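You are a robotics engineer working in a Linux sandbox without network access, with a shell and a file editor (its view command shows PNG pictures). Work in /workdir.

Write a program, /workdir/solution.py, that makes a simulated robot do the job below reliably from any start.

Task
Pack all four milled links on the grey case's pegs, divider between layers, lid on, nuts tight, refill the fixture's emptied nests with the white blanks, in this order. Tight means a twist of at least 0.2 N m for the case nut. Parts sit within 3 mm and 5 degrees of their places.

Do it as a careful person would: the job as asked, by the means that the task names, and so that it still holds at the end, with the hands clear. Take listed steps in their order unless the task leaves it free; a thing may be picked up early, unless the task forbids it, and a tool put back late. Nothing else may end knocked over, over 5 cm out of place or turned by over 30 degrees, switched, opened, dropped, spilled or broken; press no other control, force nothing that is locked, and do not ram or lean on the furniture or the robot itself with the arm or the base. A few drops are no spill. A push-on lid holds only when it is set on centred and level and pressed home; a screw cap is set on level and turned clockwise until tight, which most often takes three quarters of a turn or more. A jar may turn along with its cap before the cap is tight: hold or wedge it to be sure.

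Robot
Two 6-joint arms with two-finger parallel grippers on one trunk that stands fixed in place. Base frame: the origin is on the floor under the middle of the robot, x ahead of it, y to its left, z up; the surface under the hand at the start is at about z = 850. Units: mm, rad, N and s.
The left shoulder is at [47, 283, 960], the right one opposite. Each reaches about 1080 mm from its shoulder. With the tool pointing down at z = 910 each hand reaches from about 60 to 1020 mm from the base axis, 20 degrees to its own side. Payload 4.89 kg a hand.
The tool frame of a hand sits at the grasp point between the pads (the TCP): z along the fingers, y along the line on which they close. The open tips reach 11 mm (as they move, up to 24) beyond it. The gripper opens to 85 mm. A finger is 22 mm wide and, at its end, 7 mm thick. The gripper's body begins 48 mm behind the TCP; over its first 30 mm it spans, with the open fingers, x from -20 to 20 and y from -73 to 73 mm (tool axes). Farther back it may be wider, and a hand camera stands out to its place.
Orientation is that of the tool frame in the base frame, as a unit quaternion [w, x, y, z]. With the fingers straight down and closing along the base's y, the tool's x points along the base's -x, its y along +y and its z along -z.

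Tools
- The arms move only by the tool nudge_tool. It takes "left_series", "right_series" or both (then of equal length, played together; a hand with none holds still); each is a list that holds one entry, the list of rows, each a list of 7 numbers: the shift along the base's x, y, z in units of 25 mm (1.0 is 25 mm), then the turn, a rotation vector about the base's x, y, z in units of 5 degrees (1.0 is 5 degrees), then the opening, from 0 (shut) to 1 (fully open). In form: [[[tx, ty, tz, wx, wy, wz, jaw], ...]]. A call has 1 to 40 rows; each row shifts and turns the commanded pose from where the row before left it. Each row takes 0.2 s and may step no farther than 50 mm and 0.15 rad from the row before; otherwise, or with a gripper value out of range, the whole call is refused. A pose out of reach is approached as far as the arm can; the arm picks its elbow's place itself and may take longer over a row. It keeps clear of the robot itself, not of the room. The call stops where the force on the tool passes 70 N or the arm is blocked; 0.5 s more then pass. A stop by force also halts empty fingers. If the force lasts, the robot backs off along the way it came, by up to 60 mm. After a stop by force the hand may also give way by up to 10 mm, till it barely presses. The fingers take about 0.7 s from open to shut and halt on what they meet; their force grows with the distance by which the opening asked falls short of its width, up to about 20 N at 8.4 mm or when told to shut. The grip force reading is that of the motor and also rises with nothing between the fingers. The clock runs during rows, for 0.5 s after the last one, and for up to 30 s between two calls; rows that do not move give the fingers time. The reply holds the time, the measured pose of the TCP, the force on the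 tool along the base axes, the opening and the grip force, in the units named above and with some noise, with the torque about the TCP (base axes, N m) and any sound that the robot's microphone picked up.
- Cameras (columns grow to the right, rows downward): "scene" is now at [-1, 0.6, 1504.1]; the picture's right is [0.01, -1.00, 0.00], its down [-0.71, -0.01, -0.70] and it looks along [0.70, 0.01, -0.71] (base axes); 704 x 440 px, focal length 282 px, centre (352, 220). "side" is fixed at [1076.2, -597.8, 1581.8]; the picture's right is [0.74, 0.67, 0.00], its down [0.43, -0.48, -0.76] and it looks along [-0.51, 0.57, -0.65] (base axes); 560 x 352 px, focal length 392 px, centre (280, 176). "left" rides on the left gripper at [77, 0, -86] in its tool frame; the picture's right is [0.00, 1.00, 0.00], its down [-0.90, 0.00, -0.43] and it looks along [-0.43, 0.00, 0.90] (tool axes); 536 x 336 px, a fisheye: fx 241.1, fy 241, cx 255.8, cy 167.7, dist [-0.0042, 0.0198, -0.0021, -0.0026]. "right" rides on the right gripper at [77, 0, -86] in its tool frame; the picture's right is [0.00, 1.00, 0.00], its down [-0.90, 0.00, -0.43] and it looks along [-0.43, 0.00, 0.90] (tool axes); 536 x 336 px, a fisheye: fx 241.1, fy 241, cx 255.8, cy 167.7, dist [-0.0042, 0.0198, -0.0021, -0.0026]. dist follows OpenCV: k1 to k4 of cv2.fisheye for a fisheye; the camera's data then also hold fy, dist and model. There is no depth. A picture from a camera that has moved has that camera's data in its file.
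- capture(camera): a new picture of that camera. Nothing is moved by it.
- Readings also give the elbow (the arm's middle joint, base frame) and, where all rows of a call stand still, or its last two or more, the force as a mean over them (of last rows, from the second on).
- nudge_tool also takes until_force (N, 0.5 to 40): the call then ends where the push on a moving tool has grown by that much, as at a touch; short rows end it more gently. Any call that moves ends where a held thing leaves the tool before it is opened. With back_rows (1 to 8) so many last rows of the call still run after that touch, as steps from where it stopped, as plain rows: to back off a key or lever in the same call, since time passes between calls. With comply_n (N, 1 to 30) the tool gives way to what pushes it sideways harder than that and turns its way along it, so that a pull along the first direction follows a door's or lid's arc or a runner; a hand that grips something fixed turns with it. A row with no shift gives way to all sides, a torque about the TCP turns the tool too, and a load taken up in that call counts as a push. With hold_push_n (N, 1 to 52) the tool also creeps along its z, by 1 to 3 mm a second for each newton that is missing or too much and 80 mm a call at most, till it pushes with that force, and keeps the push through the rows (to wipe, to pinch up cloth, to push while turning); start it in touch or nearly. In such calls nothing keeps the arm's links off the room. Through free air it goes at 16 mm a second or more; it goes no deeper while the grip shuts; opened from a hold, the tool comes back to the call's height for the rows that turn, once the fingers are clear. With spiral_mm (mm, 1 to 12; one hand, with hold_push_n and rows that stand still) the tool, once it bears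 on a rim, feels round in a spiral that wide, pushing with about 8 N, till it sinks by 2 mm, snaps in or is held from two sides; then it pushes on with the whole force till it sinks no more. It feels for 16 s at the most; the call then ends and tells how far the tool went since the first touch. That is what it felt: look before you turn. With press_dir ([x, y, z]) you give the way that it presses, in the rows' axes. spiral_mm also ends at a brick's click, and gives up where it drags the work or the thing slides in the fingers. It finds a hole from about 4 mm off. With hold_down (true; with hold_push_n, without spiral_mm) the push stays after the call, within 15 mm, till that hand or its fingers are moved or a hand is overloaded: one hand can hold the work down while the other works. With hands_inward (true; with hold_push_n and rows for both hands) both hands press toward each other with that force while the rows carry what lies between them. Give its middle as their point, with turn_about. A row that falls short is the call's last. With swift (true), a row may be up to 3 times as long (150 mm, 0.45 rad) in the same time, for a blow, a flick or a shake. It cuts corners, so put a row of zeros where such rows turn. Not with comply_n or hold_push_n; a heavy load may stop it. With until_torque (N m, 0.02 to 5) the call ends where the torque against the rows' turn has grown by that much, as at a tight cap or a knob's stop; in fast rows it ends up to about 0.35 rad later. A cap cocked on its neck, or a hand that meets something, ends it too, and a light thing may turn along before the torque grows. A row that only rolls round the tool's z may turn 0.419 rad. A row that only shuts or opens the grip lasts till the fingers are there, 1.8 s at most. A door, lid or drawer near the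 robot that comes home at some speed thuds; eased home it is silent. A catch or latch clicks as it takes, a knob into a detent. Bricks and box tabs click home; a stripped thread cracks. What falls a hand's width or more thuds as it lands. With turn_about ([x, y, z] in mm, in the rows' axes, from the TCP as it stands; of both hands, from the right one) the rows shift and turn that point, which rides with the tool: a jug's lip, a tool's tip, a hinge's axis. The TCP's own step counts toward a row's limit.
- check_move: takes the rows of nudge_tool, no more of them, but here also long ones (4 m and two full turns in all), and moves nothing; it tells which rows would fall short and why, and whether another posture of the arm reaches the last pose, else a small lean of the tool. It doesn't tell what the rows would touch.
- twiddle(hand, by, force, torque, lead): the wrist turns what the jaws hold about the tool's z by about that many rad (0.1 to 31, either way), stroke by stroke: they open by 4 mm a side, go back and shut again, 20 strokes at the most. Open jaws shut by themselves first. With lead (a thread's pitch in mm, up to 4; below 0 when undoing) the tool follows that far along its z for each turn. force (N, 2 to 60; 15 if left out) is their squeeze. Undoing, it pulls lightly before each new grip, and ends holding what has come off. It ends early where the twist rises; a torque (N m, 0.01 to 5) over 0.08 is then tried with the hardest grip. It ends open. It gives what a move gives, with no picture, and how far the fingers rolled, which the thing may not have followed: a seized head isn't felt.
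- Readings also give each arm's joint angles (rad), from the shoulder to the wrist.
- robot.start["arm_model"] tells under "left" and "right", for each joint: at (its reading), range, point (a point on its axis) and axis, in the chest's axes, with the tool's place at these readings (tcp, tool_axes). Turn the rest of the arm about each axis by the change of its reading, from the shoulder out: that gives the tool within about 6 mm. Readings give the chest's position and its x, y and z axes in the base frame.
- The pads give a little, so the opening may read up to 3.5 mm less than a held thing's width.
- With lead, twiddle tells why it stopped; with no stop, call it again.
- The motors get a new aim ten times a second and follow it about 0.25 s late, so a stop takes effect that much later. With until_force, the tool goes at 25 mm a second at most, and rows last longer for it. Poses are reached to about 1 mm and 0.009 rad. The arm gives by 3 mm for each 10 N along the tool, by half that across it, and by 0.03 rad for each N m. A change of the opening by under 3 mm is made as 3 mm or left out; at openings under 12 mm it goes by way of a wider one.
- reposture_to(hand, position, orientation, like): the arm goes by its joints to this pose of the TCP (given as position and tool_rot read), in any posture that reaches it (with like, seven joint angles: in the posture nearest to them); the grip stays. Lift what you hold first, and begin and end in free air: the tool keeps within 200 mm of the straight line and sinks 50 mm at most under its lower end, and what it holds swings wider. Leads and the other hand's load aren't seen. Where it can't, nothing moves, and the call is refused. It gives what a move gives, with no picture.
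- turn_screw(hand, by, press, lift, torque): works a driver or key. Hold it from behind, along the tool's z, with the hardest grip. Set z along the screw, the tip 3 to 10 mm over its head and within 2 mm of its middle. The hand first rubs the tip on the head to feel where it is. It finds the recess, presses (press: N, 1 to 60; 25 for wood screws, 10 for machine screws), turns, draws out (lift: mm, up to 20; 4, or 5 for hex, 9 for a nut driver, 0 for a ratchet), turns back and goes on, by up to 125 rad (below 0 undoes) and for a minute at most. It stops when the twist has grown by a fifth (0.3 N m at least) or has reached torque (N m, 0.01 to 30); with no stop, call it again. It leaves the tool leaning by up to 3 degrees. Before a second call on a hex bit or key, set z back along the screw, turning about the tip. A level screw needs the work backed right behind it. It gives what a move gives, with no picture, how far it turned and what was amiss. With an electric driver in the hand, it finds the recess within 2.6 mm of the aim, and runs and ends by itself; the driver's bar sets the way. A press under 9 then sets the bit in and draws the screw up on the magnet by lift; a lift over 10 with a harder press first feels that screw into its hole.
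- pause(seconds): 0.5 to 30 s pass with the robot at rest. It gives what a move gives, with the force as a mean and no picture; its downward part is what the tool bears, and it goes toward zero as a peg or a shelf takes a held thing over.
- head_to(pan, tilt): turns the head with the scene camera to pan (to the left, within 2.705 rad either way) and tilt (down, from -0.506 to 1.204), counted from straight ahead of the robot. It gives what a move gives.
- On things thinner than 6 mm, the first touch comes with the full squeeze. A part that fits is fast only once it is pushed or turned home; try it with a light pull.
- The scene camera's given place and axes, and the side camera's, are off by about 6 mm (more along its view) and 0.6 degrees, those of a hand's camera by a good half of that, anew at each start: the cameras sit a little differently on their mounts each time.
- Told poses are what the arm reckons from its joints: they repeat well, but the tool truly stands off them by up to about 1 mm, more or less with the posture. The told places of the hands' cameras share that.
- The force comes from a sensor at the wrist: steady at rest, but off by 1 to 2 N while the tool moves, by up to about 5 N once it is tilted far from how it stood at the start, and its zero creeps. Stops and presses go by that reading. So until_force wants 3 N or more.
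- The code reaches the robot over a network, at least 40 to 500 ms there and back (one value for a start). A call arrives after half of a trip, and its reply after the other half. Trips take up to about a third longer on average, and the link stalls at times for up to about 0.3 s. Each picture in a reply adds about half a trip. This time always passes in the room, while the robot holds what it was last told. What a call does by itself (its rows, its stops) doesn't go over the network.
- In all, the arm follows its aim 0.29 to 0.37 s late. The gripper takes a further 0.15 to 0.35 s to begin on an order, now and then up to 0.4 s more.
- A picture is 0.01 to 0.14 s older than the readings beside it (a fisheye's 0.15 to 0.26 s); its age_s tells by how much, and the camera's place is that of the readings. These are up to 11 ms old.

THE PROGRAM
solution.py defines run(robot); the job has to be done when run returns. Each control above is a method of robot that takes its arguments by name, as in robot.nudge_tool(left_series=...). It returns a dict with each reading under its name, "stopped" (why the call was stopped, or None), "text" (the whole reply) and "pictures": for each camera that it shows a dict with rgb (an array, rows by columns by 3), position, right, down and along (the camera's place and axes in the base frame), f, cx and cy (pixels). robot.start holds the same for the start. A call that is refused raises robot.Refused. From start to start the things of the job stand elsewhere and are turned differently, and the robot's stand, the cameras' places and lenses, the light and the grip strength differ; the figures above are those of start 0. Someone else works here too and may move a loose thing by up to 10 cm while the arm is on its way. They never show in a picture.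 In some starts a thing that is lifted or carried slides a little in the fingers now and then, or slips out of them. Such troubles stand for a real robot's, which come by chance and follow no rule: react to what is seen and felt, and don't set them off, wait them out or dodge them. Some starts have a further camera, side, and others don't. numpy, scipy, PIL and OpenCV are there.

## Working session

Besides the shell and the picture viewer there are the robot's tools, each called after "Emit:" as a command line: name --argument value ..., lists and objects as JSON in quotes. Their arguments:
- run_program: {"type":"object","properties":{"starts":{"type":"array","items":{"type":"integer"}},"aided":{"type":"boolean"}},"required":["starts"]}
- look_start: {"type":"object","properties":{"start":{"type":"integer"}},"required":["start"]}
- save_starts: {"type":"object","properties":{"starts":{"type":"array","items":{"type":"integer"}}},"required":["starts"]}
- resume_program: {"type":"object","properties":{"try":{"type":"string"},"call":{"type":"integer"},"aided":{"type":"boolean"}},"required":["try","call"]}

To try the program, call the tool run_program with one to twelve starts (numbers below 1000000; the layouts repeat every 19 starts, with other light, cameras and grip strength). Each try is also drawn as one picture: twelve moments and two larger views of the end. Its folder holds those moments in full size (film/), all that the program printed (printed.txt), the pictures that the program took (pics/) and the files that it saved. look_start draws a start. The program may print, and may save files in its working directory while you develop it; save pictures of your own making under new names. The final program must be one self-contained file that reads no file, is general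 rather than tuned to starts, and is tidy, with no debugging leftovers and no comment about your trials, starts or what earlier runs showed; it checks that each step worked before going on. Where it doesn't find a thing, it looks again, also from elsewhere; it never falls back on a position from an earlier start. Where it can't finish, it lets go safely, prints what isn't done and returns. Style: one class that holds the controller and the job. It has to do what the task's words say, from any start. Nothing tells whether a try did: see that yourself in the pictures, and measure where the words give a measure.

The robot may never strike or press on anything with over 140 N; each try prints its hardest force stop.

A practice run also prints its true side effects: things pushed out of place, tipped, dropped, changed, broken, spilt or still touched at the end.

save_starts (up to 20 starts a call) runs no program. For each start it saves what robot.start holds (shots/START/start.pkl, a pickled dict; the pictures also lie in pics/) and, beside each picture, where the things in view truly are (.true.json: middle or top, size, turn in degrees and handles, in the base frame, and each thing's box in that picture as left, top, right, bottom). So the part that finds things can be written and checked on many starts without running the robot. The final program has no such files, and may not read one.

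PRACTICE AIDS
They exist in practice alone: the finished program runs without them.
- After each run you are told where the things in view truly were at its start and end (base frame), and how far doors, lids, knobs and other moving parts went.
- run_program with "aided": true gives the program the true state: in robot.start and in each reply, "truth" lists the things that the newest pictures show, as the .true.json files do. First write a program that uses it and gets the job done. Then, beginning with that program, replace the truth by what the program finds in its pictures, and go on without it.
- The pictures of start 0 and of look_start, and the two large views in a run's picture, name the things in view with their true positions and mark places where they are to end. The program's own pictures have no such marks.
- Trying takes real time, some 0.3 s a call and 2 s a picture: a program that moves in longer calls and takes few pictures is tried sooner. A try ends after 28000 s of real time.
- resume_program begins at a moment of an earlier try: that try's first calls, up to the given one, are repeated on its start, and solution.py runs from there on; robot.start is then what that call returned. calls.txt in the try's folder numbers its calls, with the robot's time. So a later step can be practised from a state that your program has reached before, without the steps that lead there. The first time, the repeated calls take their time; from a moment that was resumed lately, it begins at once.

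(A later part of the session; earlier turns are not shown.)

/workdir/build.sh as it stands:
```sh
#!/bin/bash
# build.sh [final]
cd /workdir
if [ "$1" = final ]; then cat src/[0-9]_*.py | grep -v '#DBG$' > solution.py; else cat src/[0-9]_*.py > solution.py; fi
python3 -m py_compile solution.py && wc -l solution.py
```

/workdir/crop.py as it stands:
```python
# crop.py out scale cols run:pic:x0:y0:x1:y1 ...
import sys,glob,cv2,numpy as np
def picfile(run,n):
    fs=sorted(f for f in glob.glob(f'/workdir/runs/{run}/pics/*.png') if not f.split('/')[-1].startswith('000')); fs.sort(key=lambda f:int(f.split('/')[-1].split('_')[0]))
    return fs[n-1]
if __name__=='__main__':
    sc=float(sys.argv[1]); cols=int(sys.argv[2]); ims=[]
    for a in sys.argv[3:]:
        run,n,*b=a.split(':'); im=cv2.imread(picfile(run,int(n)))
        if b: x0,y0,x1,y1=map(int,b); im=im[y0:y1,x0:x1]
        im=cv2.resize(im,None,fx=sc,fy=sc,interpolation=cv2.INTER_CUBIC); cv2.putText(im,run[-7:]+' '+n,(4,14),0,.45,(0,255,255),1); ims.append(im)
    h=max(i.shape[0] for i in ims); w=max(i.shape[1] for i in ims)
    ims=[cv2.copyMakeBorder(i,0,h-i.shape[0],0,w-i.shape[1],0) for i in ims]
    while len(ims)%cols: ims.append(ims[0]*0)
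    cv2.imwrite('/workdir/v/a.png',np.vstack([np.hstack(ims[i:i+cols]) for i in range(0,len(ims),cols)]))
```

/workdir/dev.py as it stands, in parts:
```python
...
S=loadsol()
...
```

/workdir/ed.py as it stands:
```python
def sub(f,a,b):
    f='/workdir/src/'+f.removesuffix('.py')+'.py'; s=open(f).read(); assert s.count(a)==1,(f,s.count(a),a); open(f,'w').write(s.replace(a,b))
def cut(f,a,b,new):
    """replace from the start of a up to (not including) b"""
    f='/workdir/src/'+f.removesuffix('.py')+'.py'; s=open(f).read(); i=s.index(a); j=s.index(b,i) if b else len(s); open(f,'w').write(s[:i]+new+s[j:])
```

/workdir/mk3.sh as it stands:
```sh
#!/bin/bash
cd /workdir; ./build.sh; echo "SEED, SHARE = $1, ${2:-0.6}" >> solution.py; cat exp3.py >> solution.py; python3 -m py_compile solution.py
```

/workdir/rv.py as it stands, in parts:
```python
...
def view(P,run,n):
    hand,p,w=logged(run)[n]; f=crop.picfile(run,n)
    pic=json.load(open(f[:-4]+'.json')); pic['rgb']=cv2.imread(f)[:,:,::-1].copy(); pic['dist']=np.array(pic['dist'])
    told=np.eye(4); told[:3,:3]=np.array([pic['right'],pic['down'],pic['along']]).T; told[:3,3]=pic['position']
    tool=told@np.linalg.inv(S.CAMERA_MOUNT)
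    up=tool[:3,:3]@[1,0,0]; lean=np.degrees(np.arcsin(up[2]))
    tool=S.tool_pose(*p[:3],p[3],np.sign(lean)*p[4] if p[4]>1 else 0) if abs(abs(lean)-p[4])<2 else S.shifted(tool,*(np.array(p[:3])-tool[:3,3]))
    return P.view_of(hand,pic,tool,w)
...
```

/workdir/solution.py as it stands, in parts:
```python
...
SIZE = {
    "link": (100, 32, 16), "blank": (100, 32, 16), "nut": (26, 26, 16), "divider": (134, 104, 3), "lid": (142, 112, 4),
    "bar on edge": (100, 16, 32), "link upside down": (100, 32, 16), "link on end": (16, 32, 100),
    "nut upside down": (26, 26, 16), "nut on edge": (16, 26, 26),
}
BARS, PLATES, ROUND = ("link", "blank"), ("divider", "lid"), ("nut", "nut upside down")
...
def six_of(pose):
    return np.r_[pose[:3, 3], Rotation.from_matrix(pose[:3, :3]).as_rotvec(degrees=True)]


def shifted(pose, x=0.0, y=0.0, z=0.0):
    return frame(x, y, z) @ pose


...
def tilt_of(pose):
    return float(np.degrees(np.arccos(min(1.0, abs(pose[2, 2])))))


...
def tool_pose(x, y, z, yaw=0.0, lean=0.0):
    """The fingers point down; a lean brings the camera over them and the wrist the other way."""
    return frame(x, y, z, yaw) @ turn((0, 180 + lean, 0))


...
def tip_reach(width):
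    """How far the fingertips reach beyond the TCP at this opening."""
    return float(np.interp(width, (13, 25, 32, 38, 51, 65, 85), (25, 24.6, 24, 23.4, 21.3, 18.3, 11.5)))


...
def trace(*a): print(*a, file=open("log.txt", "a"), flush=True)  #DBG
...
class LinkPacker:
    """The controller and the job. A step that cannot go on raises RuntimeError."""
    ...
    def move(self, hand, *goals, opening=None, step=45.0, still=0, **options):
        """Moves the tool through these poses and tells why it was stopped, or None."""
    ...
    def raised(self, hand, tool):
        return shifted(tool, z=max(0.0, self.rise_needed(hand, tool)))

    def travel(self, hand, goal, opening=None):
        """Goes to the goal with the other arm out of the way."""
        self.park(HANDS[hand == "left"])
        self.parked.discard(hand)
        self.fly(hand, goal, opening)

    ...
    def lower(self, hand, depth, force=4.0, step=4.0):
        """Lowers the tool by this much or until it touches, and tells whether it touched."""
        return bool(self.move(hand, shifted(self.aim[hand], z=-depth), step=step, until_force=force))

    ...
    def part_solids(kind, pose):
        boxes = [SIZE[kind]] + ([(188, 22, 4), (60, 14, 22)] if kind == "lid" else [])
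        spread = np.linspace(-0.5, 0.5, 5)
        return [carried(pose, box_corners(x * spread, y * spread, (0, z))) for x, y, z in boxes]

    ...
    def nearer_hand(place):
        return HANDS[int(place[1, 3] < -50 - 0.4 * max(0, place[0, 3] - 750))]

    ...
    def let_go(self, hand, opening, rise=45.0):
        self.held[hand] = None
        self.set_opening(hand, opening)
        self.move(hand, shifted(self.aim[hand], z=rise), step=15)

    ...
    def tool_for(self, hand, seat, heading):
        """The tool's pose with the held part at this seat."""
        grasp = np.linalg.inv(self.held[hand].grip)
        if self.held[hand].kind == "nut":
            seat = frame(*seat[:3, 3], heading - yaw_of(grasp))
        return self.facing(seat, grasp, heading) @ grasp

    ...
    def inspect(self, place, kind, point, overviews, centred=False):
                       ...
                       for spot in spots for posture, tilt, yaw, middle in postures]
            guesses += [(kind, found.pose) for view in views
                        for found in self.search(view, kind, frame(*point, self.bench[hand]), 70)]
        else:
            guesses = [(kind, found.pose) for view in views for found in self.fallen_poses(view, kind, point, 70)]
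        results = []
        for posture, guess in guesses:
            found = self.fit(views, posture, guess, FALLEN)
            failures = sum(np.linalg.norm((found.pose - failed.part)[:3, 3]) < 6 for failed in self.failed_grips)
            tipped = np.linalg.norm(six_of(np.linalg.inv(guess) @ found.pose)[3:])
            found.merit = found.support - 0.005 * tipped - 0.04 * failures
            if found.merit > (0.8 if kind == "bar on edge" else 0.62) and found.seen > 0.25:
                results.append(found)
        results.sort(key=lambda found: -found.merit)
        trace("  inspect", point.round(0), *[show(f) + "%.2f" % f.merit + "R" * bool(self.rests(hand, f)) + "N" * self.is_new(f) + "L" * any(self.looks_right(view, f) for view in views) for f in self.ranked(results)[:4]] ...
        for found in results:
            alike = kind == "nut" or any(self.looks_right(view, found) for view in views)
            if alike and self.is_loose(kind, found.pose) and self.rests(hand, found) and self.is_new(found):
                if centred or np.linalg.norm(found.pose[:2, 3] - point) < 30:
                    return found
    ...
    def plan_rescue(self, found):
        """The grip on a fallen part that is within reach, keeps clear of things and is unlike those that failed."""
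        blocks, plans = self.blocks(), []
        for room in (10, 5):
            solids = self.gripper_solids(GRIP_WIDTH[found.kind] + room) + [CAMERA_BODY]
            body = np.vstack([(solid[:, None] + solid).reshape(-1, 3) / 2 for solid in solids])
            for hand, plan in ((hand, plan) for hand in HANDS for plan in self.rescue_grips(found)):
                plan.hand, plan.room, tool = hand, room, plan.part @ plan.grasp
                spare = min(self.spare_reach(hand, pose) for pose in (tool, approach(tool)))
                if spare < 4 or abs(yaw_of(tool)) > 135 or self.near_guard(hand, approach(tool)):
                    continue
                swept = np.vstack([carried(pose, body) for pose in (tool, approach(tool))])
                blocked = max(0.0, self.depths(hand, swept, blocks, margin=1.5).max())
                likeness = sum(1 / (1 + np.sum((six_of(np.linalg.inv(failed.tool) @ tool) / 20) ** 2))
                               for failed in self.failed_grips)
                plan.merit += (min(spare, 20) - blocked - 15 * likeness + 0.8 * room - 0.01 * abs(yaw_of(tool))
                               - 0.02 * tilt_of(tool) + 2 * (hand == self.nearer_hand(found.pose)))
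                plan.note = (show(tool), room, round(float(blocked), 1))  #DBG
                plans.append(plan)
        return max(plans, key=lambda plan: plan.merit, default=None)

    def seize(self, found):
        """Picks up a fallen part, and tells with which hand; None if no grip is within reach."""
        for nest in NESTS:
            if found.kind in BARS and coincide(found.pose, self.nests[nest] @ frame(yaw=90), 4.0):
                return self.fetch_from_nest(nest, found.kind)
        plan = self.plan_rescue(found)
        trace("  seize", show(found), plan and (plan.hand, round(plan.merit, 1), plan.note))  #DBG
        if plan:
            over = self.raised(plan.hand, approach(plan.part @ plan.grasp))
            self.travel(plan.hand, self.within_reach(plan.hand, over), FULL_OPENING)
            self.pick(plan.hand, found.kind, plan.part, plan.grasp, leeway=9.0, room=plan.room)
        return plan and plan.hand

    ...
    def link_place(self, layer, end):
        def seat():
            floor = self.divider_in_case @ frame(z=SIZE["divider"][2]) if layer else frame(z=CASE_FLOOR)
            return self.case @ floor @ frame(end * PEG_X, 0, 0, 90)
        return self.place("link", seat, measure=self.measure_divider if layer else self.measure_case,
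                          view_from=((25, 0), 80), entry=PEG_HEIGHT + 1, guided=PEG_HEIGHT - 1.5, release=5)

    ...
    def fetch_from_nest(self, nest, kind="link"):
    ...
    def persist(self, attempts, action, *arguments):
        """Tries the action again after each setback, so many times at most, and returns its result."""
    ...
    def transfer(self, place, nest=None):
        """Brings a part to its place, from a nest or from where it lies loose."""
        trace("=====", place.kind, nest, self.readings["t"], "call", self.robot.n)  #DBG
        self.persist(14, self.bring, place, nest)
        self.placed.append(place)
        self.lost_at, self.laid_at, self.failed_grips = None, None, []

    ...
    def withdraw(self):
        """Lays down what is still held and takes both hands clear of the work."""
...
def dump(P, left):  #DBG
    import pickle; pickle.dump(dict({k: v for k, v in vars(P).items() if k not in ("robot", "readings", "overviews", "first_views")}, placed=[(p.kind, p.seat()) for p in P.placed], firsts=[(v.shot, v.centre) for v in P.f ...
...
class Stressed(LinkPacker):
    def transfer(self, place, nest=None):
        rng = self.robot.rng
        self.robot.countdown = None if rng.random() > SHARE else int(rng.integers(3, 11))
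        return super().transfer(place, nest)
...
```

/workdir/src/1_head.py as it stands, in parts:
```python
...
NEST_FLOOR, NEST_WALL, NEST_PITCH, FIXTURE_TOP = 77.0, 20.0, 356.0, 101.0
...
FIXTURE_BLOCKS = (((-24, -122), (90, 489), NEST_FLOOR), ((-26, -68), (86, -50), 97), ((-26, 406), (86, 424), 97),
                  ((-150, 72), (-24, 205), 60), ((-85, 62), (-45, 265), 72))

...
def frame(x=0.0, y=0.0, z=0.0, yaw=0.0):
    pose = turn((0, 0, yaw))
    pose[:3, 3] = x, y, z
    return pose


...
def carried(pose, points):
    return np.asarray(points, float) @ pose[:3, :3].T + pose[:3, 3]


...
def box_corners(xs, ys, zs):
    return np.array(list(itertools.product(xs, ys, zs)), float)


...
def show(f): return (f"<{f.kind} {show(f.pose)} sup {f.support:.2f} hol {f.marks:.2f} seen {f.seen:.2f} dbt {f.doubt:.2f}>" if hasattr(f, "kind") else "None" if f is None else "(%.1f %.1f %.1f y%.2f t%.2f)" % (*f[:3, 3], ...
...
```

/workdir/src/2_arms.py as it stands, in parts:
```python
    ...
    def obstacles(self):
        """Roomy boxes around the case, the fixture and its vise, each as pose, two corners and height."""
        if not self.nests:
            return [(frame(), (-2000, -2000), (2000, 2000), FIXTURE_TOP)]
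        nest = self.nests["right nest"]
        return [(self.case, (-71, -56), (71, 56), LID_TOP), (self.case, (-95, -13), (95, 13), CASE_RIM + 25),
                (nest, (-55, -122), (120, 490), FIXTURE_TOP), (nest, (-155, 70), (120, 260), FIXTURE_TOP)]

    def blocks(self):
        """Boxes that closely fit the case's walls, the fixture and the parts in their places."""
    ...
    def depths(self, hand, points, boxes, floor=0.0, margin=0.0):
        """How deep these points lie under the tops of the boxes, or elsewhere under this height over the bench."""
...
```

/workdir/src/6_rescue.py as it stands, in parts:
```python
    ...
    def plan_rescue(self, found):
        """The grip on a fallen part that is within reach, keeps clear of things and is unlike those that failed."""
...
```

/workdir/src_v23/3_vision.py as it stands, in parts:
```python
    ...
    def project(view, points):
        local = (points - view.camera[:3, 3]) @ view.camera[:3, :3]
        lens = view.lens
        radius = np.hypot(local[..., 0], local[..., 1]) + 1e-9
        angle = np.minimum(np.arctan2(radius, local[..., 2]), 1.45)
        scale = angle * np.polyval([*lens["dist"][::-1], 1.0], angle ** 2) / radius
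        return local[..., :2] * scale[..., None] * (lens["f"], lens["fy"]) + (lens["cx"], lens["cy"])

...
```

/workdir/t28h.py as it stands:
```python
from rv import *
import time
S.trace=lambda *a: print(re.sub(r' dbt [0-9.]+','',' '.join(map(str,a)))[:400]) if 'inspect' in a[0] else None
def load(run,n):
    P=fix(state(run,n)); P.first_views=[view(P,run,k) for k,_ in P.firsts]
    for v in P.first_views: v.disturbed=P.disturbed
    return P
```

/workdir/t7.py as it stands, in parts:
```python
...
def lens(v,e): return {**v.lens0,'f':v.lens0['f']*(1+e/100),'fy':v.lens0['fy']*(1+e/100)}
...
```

```bash
cd /workdir && cat rv.py; cat > t32.py <<'E'
from t28h import *
run='029_start2'
P=load(run,1)
vs={k:view(P,run,k) for k in (32,33,20,22,23,27,28,30,31)}
def ray(v,px):
    from scipy import optimize
    def f(p): return P.project(v,np.array([[p[0],p[1],900.0]]))[0]-px
    r=optimize.least_squares(f,v.camera[:2,3]); d=np.r_[r.x,900]-v.camera[:3,3]; return v.camera[:3,3],d/np.linalg.norm(d)
def tri(obs):
    A=np.zeros((3,3));b=np.zeros(3)
    for k,px in obs:
        o,d=ray(vs[k],np.array(px,float)); M=np.eye(3)-np.outer(d,d); A+=M;b+=M@o
    return np.linalg.solve(A,b)
n=P.nests['right nest']; print(S.show(n))
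for name,obs in {'front-left top':[(32,(303.5,200)),(33,(156.5,90))],'back-left top':[(32,(299,258)),(33,(98,97.5))],'jaw plate fl':[(32,(342,273)),(33,(94,159))]}.items():
    p=tri(obs); print(name,p.round(1),(p-n[:3,3]).round(1),round(p[2]-850,1))
# overlay of the blocks
import cv2
ims=[]
for k in (32,33,27,28,22,23):
    v=vs[k]; im=cv2.resize(v.lens['rgb'][...,::-1].copy(),None,fx=1.6,fy=1.6,interpolation=cv2.INTER_CUBIC)
    for pose,lo,hi,top in P.blocks():
        pts=np.vstack([np.linspace(a,b,20) for a,b in zip([(lo[0],lo[1]),(hi[0],lo[1]),(hi[0],hi[1]),(lo[0],hi[1])],[(hi[0],lo[1]),(hi[0],hi[1]),(lo[0],hi[1]),(lo[0],lo[1])])])
        w=S.carried(pose,np.c_[pts,np.zeros(len(pts))]); w[:,2]=850+top
        cv2.polylines(im,[np.round((P.project(v,w)+.5)*1.6).astype(np.int32)],True,(0,255,0),1)
    ims.append(im)
cv2.imwrite('v/a.png',np.vstack([np.hstack(ims[i:i+2]) for i in (0,2,4)]))
E
python3 t32.py
```

```text
# views of a run as the program saw them
from dev import *
import crop,re
def logged(run):
    return {int(m[1]):(m[2],[float(m[i]) for i in range(3,8)],float(m[8])) for m in re.finditer(r'picture (\d+) (\w+) \((\S+) (\S+) (\S+) y(\S+) t(\S+)\) (\S+)',open(f'/workdir/runs/{run}/log.txt').read())}
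def state(run,n=None):
    fs=sorted(glob.glob(f'/workdir/runs/{run}/state*.pkl'),key=lambda f:int(re.findall(r'state(\d+)',f)[0]))
    P=packer(); st=pickle.load(open(fs[-1] if n is None else f'/workdir/runs/{run}/state{n}.pkl','rb')); st.pop('call'); vars(P).update(st); return P
def view(P,run,n):
    hand,p,w=logged(run)[n]; f=crop.picfile(run,n)
    pic=json.load(open(f[:-4]+'.json')); pic['rgb']=cv2.imread(f)[:,:,::-1].copy(); pic['dist']=np.array(pic['dist'])
    told=np.eye(4); told[:3,:3]=np.array([pic['right'],pic['down'],pic['along']]).T; told[:3,3]=pic['position']
    tool=told@np.linalg.inv(S.CAMERA_MOUNT)
    up=tool[:3,:3]@[1,0,0]; lean=np.degrees(np.arcsin(up[2]))
    tool=S.tool_pose(*p[:3],p[3],np.sign(lean)*p[4] if p[4]>1 else 0) if abs(abs(lean)-p[4])<2 else S.shifted(tool,*(np.array(p[:3])-tool[:3,3]))
    return P.view_of(hand,pic,tool,w)
from types import SimpleNamespace as NS
def fix(P):
    P.placed=[NS(kind=k,seat=(lambda s=s:s)) for k,s in P.placed]; return P
def firsts(P,run):
    txt=open(f'/workdir/runs/{run}/log.txt').read().split('STATE')[0].splitlines(); ns=[1,2]; last=None; cal=0; after=[]
    for l in txt:
        m=re.match(r'\s+picture (\d+)',l)
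        if l.startswith('calibrate'): after=[]
        if m: last=int(m[1]); after.append(last)
    ns+=after[:2]+[last]
    P.first_views=[view(P,run,n) for n in ns]
    for v in P.first_views: v.disturbed=[]
    return ns
(805.8 100.6 926.4 y-0.07 t0.01)
front-left top [640.4 332.9 932.4] [-165.4  232.3    6. ] 82.4
back-left top [691.3 333.3 933.6] [-114.5  232.7    7.2] 83.6
jaw plate fl [705.4 376.8 929. ] [-100.4  276.2    2.6] 79.0
```

View /workdir/v/a.png

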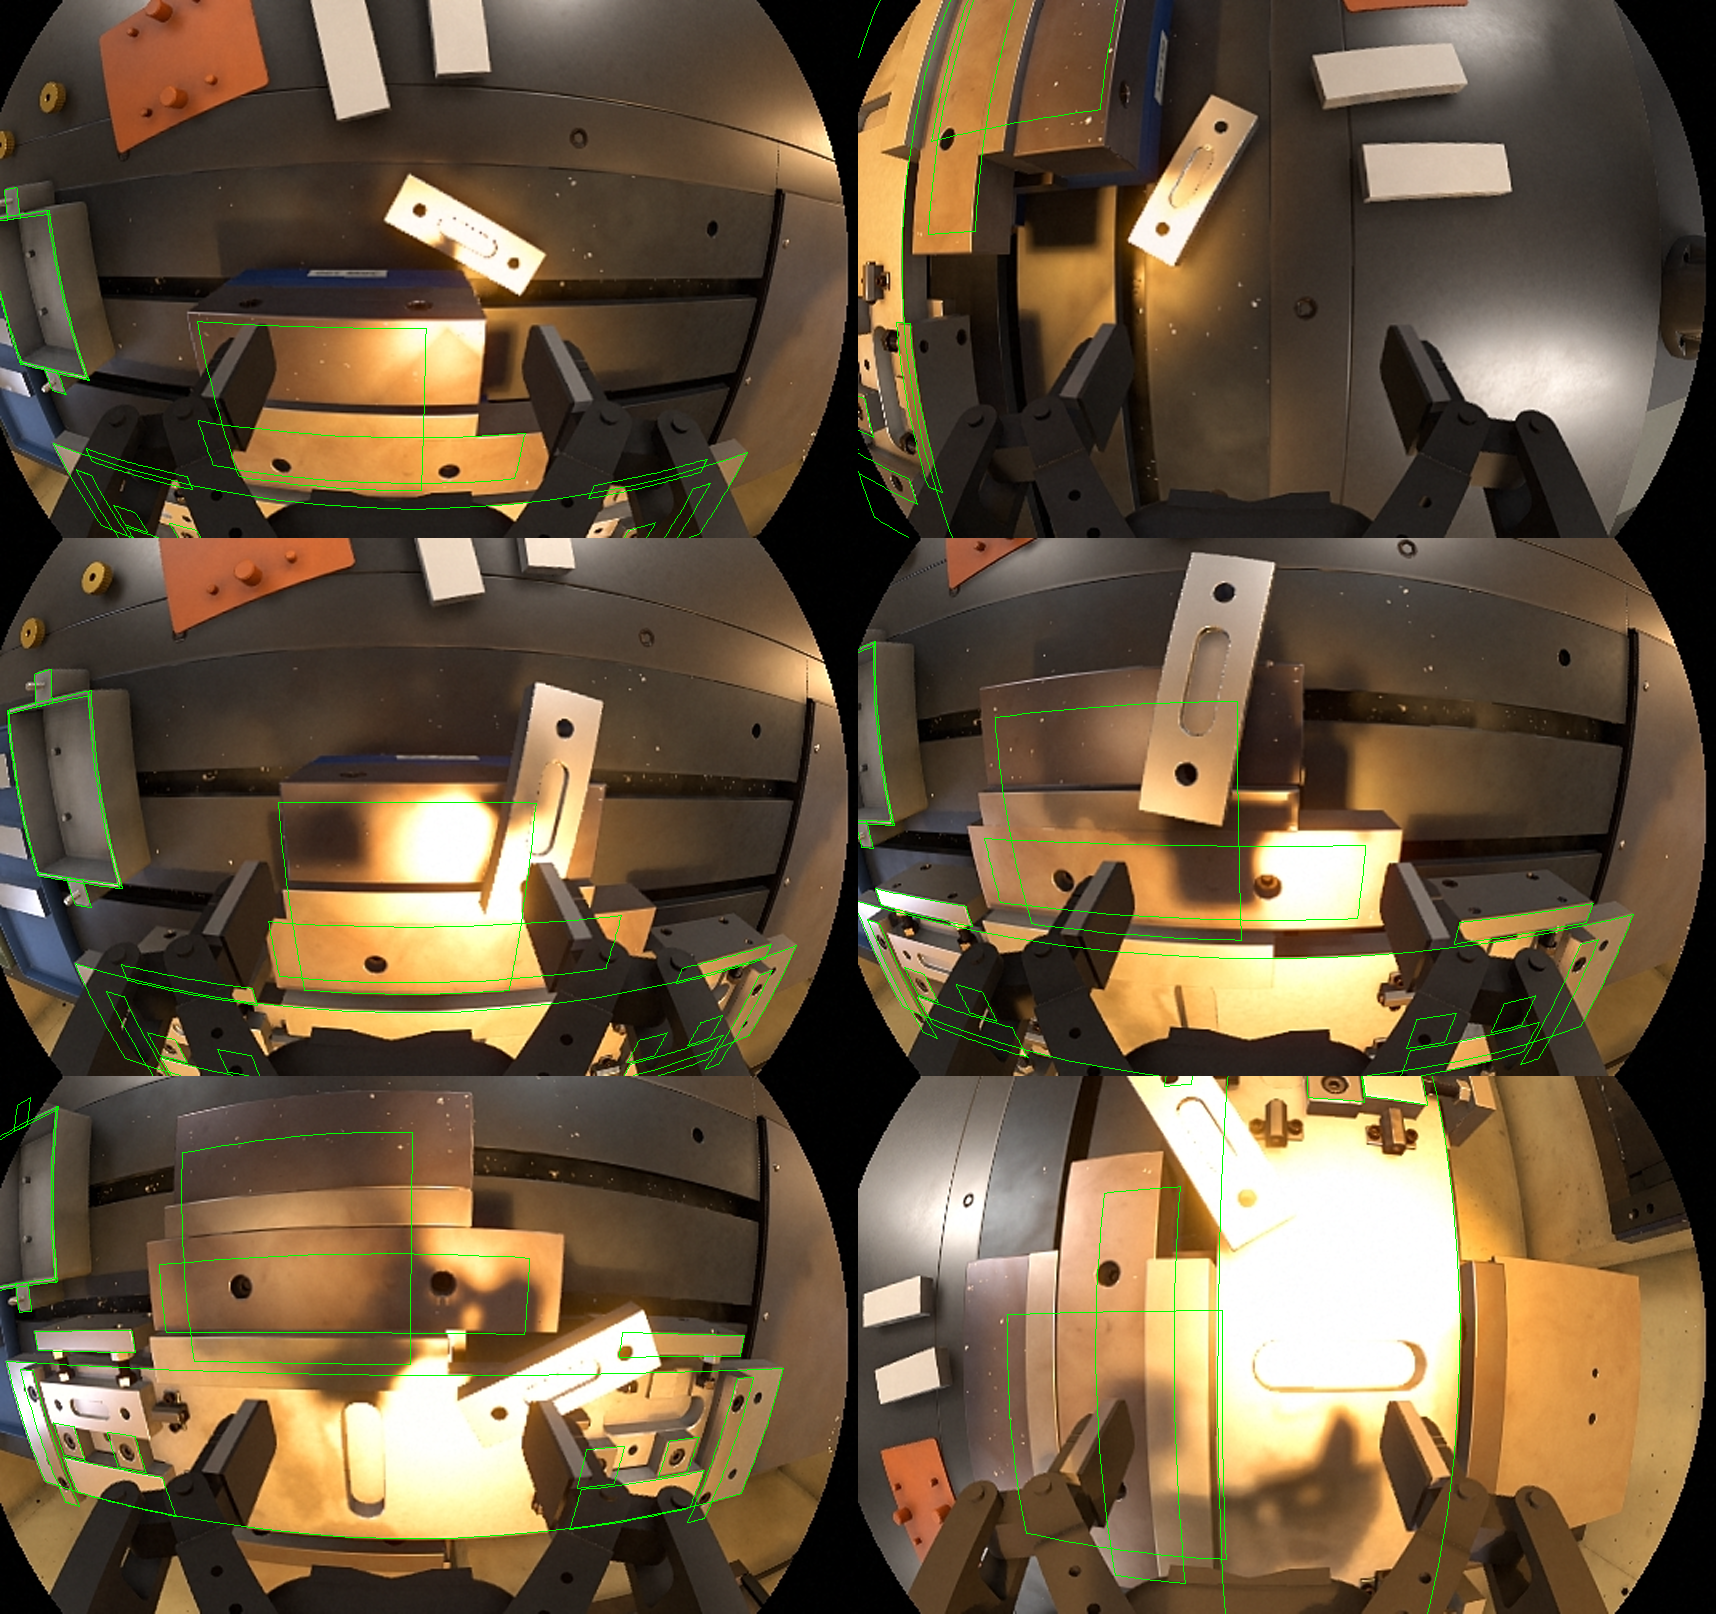

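```bash
cd /workdir && cat >> t32.py <<'E'
def at(k,px,z):
    o,d=ray(vs[k],np.array(px,float)); p=o+d*(850+z-o[2])/d[2]; return (p-n[:3,3]).round(1)[:2]
s=1.6
print('tri front-right', tri([(32,(188/s,313/s)),(27,(281/s,(783-538)/s)),(28,((980-858)/s,(688-538)/s)),(22,(178/s,(1118-1076)/s))])-n[:3,3]*[1,1,0]-[0,0,850])
print('tri front-left', tri([(32,(485/s,320/s)),(27,(606/s,(785-538)/s)),(22,(472/s,(1093-1076)/s)),(23,((967-858)/s,(1262-1076)/s))])-n[:3,3]*[1,1,0]-[0,0,850])
print('tri plate FL', tri([(27,(655/s,(908-538)/s)),(28,((1401-858)/s,(829-538)/s)),(22,(563/s,(1234-1076)/s)),(23,((1071-858)/s,(1162-1076)/s))])-n[:3,3]*[1,1,0]-[0,0,850])
print('tri plate FR', tri([(27,(268/s,(922-538)/s)),(28,((968-858)/s,(826-538)/s)),(22,(147/s,(1242-1076)/s))])-n[:3,3]*[1,1,0]-[0,0,850])
print('tri plate BL', tri([(22,(558/s,(1332-1076)/s)),(23,((1163-858)/s,(1152-1076)/s))])-n[:3,3]*[1,1,0]-[0,0,850])
print('tri inner jaw FL', tri([(22,(446/s,(1334-1076)/s)),(23,((1147-858)/s,(1260-1076)/s))])-n[:3,3]*[1,1,0]-[0,0,850])
print('rear jaw', at(23,((1462-858)/s,(1262-1076)/s),83), at(23,((1640-858)/s,(1277-1076)/s),83), at(23,((1213-858)/s,(1262-1076)/s),83))
E
python3 t32.py
```

```text
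(805.8 100.6 926.4 y-0.07 t0.01)
front-left top [640.4 332.9 932.4] [-165.4  232.3    6. ] 82.4
back-left top [691.3 333.3 933.6] [-114.5  232.7    7.2] 83.6
jaw plate fl [705.4 376.8 929. ] [-100.4  276.2    2.6] 79.0
tri front-right [-163.90869421   82.45916508   81.55013485]
tri front-left [-164.00562405  232.72161537   82.82123478]
tri plate FL [-97.22099727 276.57771773  88.24632993]
tri plate FR [-97.6867011   71.11153043  92.1718882 ]
tri plate BL [-49.55855671 277.29397275  87.49000565]
tri inner jaw FL [-50.13576878 221.67010596  97.78165045]
rear jaw [ 89.8 227.6] [234.  232.2] [-25.  223.8]
```

```bash
cd /workdir && cp -r src src_v27 && cat > e1.py <<'E'
from ed import *
sub('1_head','''                  ((-150, 72), (-24, 205), 60), ((-85, 62), (-45, 265), 72))''','''                  ((-165, 82), (-98, 233), 83), ((-98, 71), (-49, 277), 89), ((-50, 72), (-24, 222), 97))''')
sub('2_arms','(nest, (-155, 70), (120, 260), FIXTURE_TOP)','(nest, (-165, 70), (120, 277), FIXTURE_TOP)')
E
python3 e1.py && ./build.sh && cat > t33.py <<'E'
from t28h import *
import cv2
ims=[]
for run in ['027_start120','027_start121','027_start122','027_start123','027_start124','027_start125']:
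    P=load(run,1)
    v=P.first_views[-1]; im=cv2.resize(v.lens['rgb'][...,::-1].copy(),None,fx=1.6,fy=1.6,interpolation=cv2.INTER_CUBIC)
    for pose,lo,hi,top in P.blocks():
        pts=np.vstack([np.linspace(a,b,20) for a,b in zip([(lo[0],lo[1]),(hi[0],lo[1]),(hi[0],hi[1]),(lo[0],hi[1])],[(hi[0],lo[1]),(hi[0],hi[1]),(lo[0],hi[1]),(lo[0],lo[1])])])
        w=S.carried(pose,np.c_[pts,np.zeros(len(pts))]); w[:,2]=850+top
        cv2.polylines(im,[np.round((P.project(v,w)+.5)*1.6).astype(np.int32)],True,(0,255,0),1)
    ims.append(im)
cv2.imwrite('v/a.png',np.vstack([np.hstack(ims[i:i+2]) for i in (0,2,4)]))
E
python3 t33.py
```

```text
1488 solution.py
```

View /workdir/v/a.png

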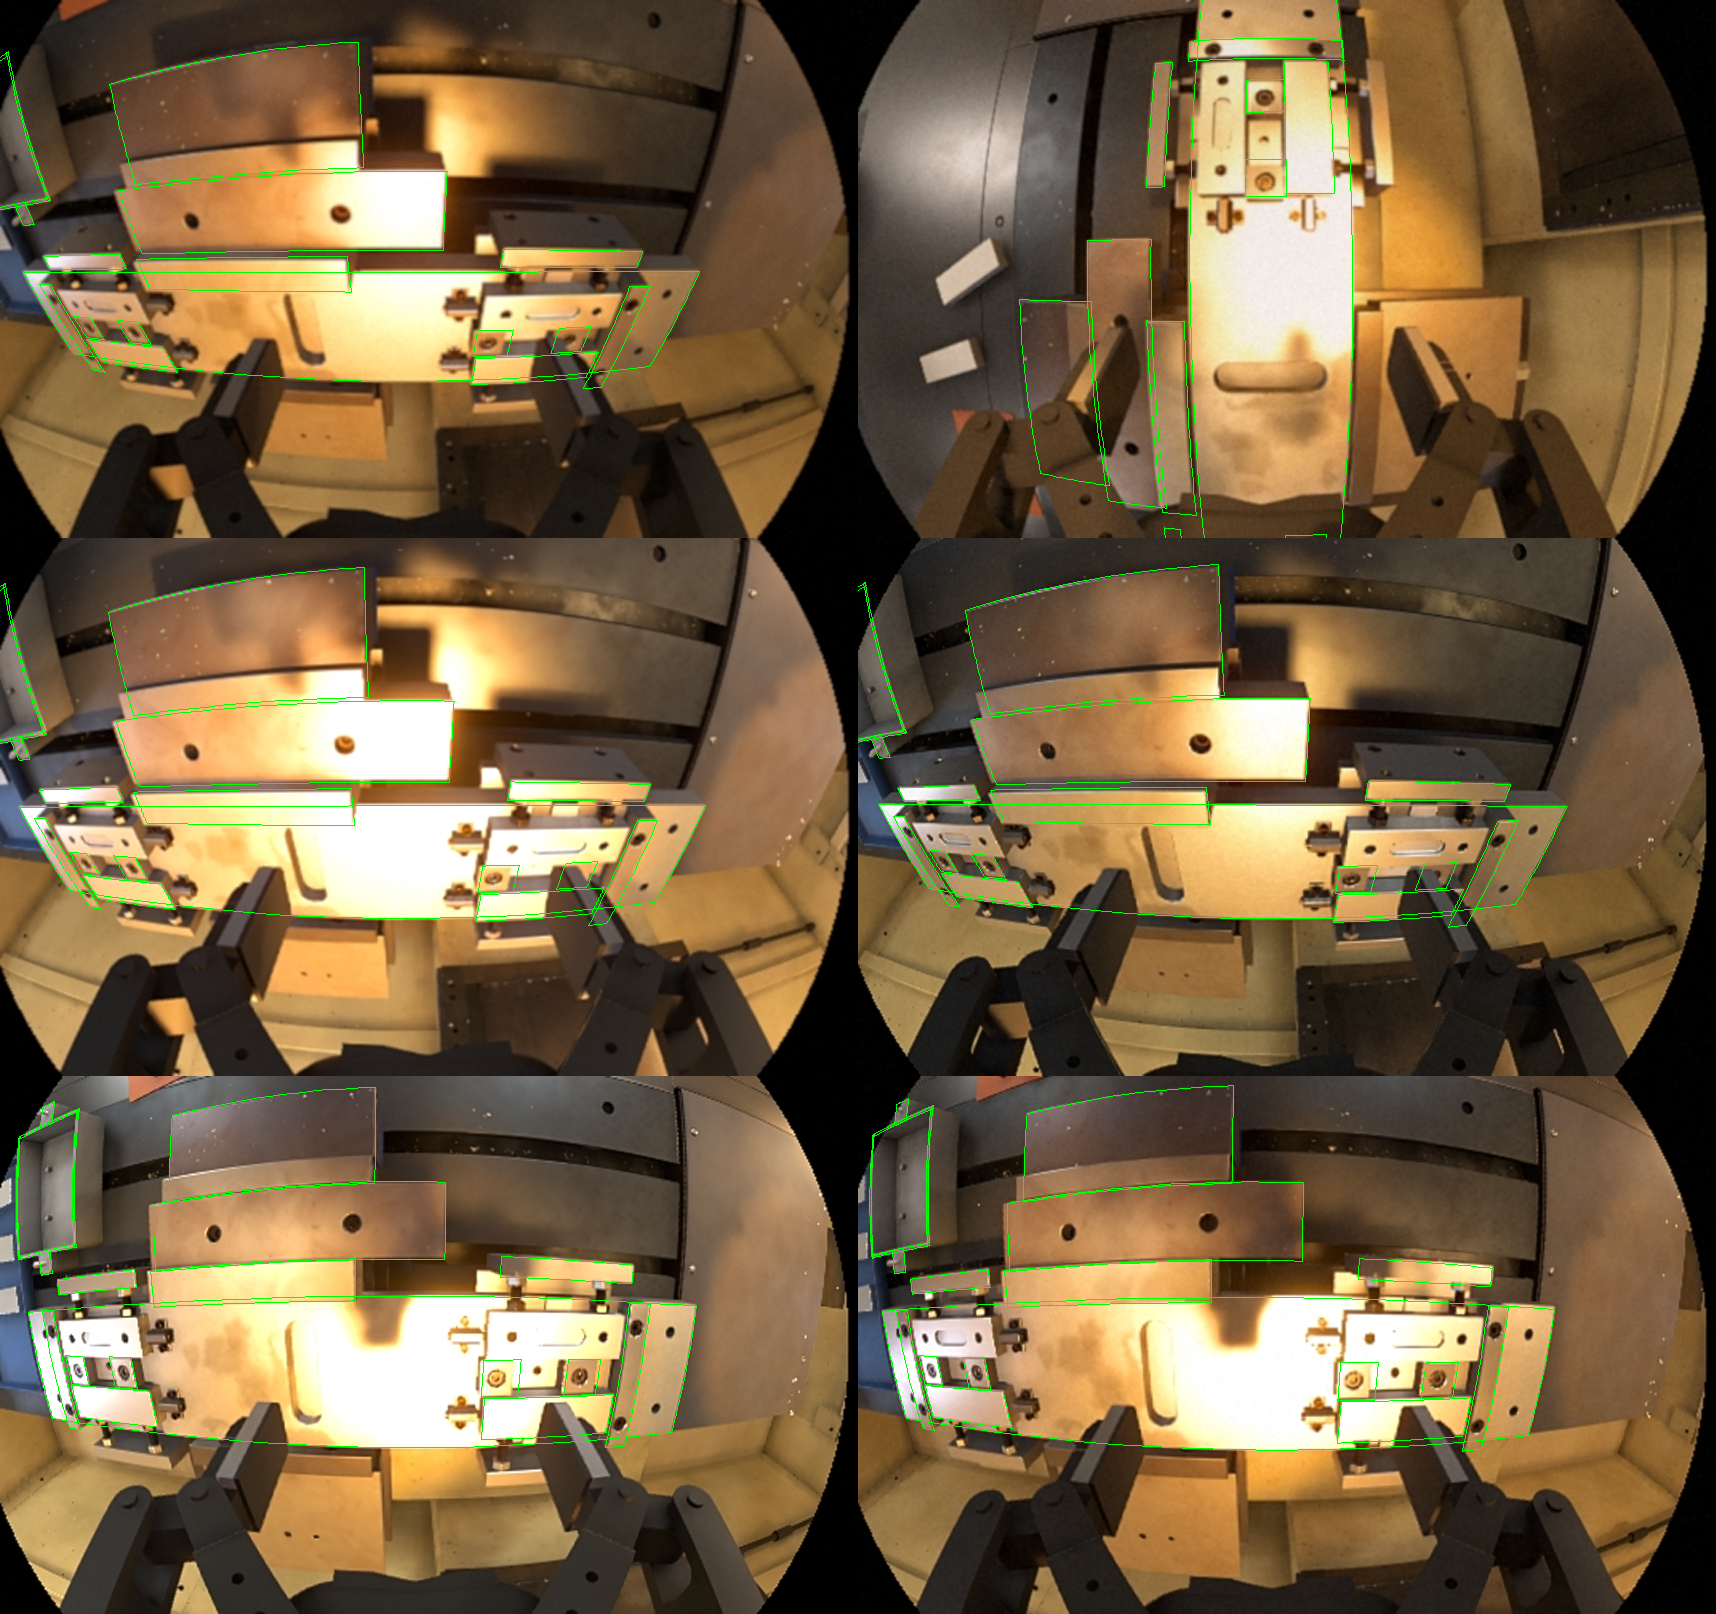

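```bash
cd /workdir && cat > t34.py <<'E'
from t28h import *
run='029_start2'
P=load(run,1); P.failed_grips=[]
f=NS(kind='link',pose=S.frame(616,333.2,849.5,61.29))
for i in range(5):
    p=P.plan_rescue(f); print(p.hand,round(p.merit,1),p.note); P.failed_grips.append(NS(part=p.part,tool=p.part@p.grasp))
# random flat poses on the bench near the vise: how many have a clear grip?
rng=np.random.default_rng(0); n=P.nests['right nest']; bad=0; tot=0
for i in range(150):
    P.failed_grips=[]
    pose=n@S.frame(rng.uniform(-240,-100),rng.uniform(40,330),-77,rng.uniform(-90,90)); 
    hull=S.carried(pose,S.box_corners(np.linspace(-50,50,11),np.linspace(-16,16,5),(8,)))
    if P.depths('left',hull,P.blocks()).max()>0: continue
    tot+=1; p=P.plan_rescue(NS(kind='link',pose=pose))
    if p is None or p.note[2]>0: bad+=1; print(S.show(np.linalg.inv(n)@pose), p and p.note)
print(bad,tot)
E
python3 t34.py
```

```text
left 24.6 ('(594.5 293.9 877.2 y-118.71 t38.00)', 10, 0.0)
left 22.0 ('(636.1 369.9 877.9 y61.29 t25.50)', 10, 3.3)
left 9.4 ('(594.5 293.9 877.2 y-118.71 t38.00)', 10, 0.0)
left 6.8 ('(636.1 369.9 877.9 y61.29 t25.50)', 10, 3.3)
left -5.7 ('(594.5 293.9 877.2 y-118.71 t38.00)', 10, 0.0)
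(-155.1 251.6 -77.0 y7.85 t0.00) ('(616.4 347.6 875.3 y7.78 t0.01)', 10, 38.5)
(-198.0 162.6 -77.0 y-84.90 t0.00) ('(606.4 281.4 875.3 y-84.97 t0.01)', 10, 42.5)
(-181.9 253.0 -77.0 y38.01 t0.00) ('(596.6 332.3 875.3 y37.94 t0.01)', 5, 9.3)
(-191.8 164.8 -77.0 y83.89 t0.00) ('(609.4 221.0 877.0 y-96.18 t37.99)', 5, 52.6)
(-105.8 308.5 -77.0 y44.68 t0.00) ('(713.2 421.8 875.3 y44.62 t0.01)', 10, 38.5)
(-224.2 158.0 -77.0 y-89.95 t0.00) ('(581.8 258.9 875.3 y89.98 t0.01)', 10, 8.2)
6 59
```

```bash
cd /workdir && cat > e1.py <<'E'
from ed import *
sub('6_rescue','''                blocked = max(0.0, self.depths(hand, swept, blocks, margin=1.5).max())
''','''                plan.blocked = max(0.0, self.depths(hand, swept, blocks, margin=1.5).max())
''')
sub('6_rescue','''plan.merit += (min(spare, 20) - blocked - 15 * likeness''','''plan.merit += (min(spare, 20) - plan.blocked - 15 * likeness''')
sub('6_rescue','''round(float(blocked), 1))  #DBG''','''round(float(plan.blocked), 1))  #DBG''')
sub('6_rescue','''            failures = sum(np.linalg.norm((found.pose - failed.part)[:3, 3]) < 6 for failed in self.failed_grips)
            tipped = np.linalg.norm(six_of(np.linalg.inv(guess) @ found.pose)[3:])
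            found.merit = found.support - 0.005 * tipped - 0.04 * failures
''','''            found.failures = sum(np.linalg.norm((found.pose - failed.part)[:3, 3]) < 6 for failed in self.failed_grips)
            tipped = np.linalg.norm(six_of(np.linalg.inv(guess) @ found.pose)[3:])
            found.merit = found.support - 0.005 * tipped - 0.04 * found.failures
''')
sub('6_rescue','''    def seize(self, found):
''','''    def drag_clear(self, found):
        """Slides a bar over the bench toward the open, with the shut fingertips pressed on its leading end."""
        hand, hull = self.nearer_hand(found.pose), np.vstack(self.part_solids(found.kind, found.pose))

        def crowding(yaw):
            swept = np.vstack([hull + carried(frame(yaw=yaw), (-length, 0, 0)) for length in (30, 60)])
            return sum(np.sum(self.depths(hand, swept, self.blocks(), -10.0, margin) > 0) for margin in (0, 10, 25))

        yaw = min((0, 30, -30, 60, -60, 90, -90), key=crowding)
        way = carried(frame(yaw=yaw), (-60, 0, 0))
        ends = carried(found.pose, box_corners((-38, 38), (0,), (SIZE[found.kind][2],)))
        tool = tool_pose(*max(ends, key=lambda end: end @ way), yaw, -15) @ frame(z=-tip_reach(0))
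        self.travel(hand, self.raised(hand, tool), 0)
        self.lower(hand, (self.aim[hand] - tool)[2, 3] + 6, step=5.0)
        trace("  drag", yaw, show(tool), show(self.pose(hand)))  #DBG
        if (self.pose(hand) - tool)[2, 3] < 8:
            self.move(hand, shifted(self.aim[hand], *way), step=4.0, hold_push_n=6, press_dir=[0, 0, -1])
        self.move(hand, shifted(self.aim[hand], z=30), step=15)
        self.failed_grips.append(SimpleNamespace(part=found.pose, tool=tool))
        self.lost_at = shifted(found.pose, *way / 2)

    def seize(self, found):
''')
sub('6_rescue','''        if plan:
            over =''','''        on_bench = found.pose[2, 3] < self.bench["left"] + 2.5 and tilt_of(found.pose) < 5
        if plan and found.kind in BARS and on_bench and (found.failures + (plan.blocked > 6)) % 2:
            self.drag_clear(found)
            raise RuntimeError(f"the {found.kind} lay too close to other things to be gripped")
        if plan:
            over =''')
E
python3 e1.py && ./build.sh && cat > exp8.py <<'E'
def work(self):
    self.persist(3, self.get_ready); dump(self, 10)
    rng = self.robot.rng
    for k, (end, nest) in enumerate(((1, "left nest"), (-1, "right nest"))):
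        n = self.nests["right nest"]; place = self.link_place(0, end)
        try:
            self.fetch_from_nest(nest); hand = "left"
            case = int(rng.integers(0, 4))
            x, y, yaw = [(-245, rng.uniform(130, 200), rng.uniform(80, 100)), (-150, rng.uniform(345, 375), rng.uniform(60, 120)), (-150, rng.uniform(345, 375), rng.uniform(-30, 30)), (-150, rng.uniform(5, 15), rng.uniform(-15, 15))][case]
            spot = frame(*carried(n, (x, y, 0))[:2], self.bench[hand], yaw)
            tool = self.tool_for(hand, spot, 60)
            self.travel(hand, self.raised(hand, tool)); self.lower(hand, (self.aim[hand] - tool)[2, 3] + 4, step=5.0)
            self.let_go(hand, 42)
            tips = tool_pose(*(spot[:3, 3] + (-35 * abs(np.cos(np.radians(yaw))), 0, 16)), 0, -30) @ frame(z=-tip_reach(0))
            self.travel(hand, self.raised(hand, tips), 0); self.lower(hand, (self.aim[hand] - tips)[2, 3] + 6, step=5.0)
            d = (62, 85, 95, 95)[case]
            self.move(hand, shifted(self.aim[hand], x=d), step=4.0, hold_push_n=6, press_dir=[0, 0, -1])
            self.move(hand, shifted(self.aim[hand], x=-15, z=20)); self.move(hand, shifted(self.aim[hand], z=60))
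            t = self.robot.capture(camera=hand); self.shots += 1
            trace("DROPPED placed", case, show(spot), [(np.round(np.array(t["centre"]) - n[:3, 3]), t.get("yaw"), t.get("tilt")) for t in t.get("truth", []) if "link" in t["name"] and np.hypot(*(t["centre"] - spot[:3, 3])[:2]) < 150])
            self.lost_at = shifted(spot, x=d / 2)
        except RuntimeError as e:
            trace("!!!!! harness", e)
        try:
            LinkPacker.transfer(self, place, nest); print("OK", nest)
        except RuntimeError as e:
            print("FAILED", nest); self.lost_at, self.laid_at, self.failed_grips = None, None, []
        dump(self, 9 - k)
    self.withdraw()
Stressed.work = work
Stressed.persist = lambda self, n, *a: LinkPacker.persist(self, min(n, 7), *a)
E
./mk3.sh 5 0 && cat exp8.py >> solution.py && python3 -m py_compile solution.py; cat rl.sh
```

```text
1513 solution.py
1513 solution.py
#!/bin/bash
# rescue log: rl.sh run [from] [to]
sed -n "/${2:-=====}/,/${3:-ZZZ}/p" /workdir/runs/$1/log.txt | sed -E 's/stopped in row.*as was asked.*/TOUCH/; s/\[np.float.*//; s/ hol [0-9.]+ seen/ seen/g; s/ dbt [0-9.]+//g; s/np.float64//g' | awk '/^   picture/{p=p" "$2; next} {if(p!=""){print "    pics" p; p=""}; print}' | grep -E "=====|DROP|SETBACK|inspect|seize|  grip|laid|SOUND|pocket|pics|STOP${4}" | cut -c1-${W:-210}
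```

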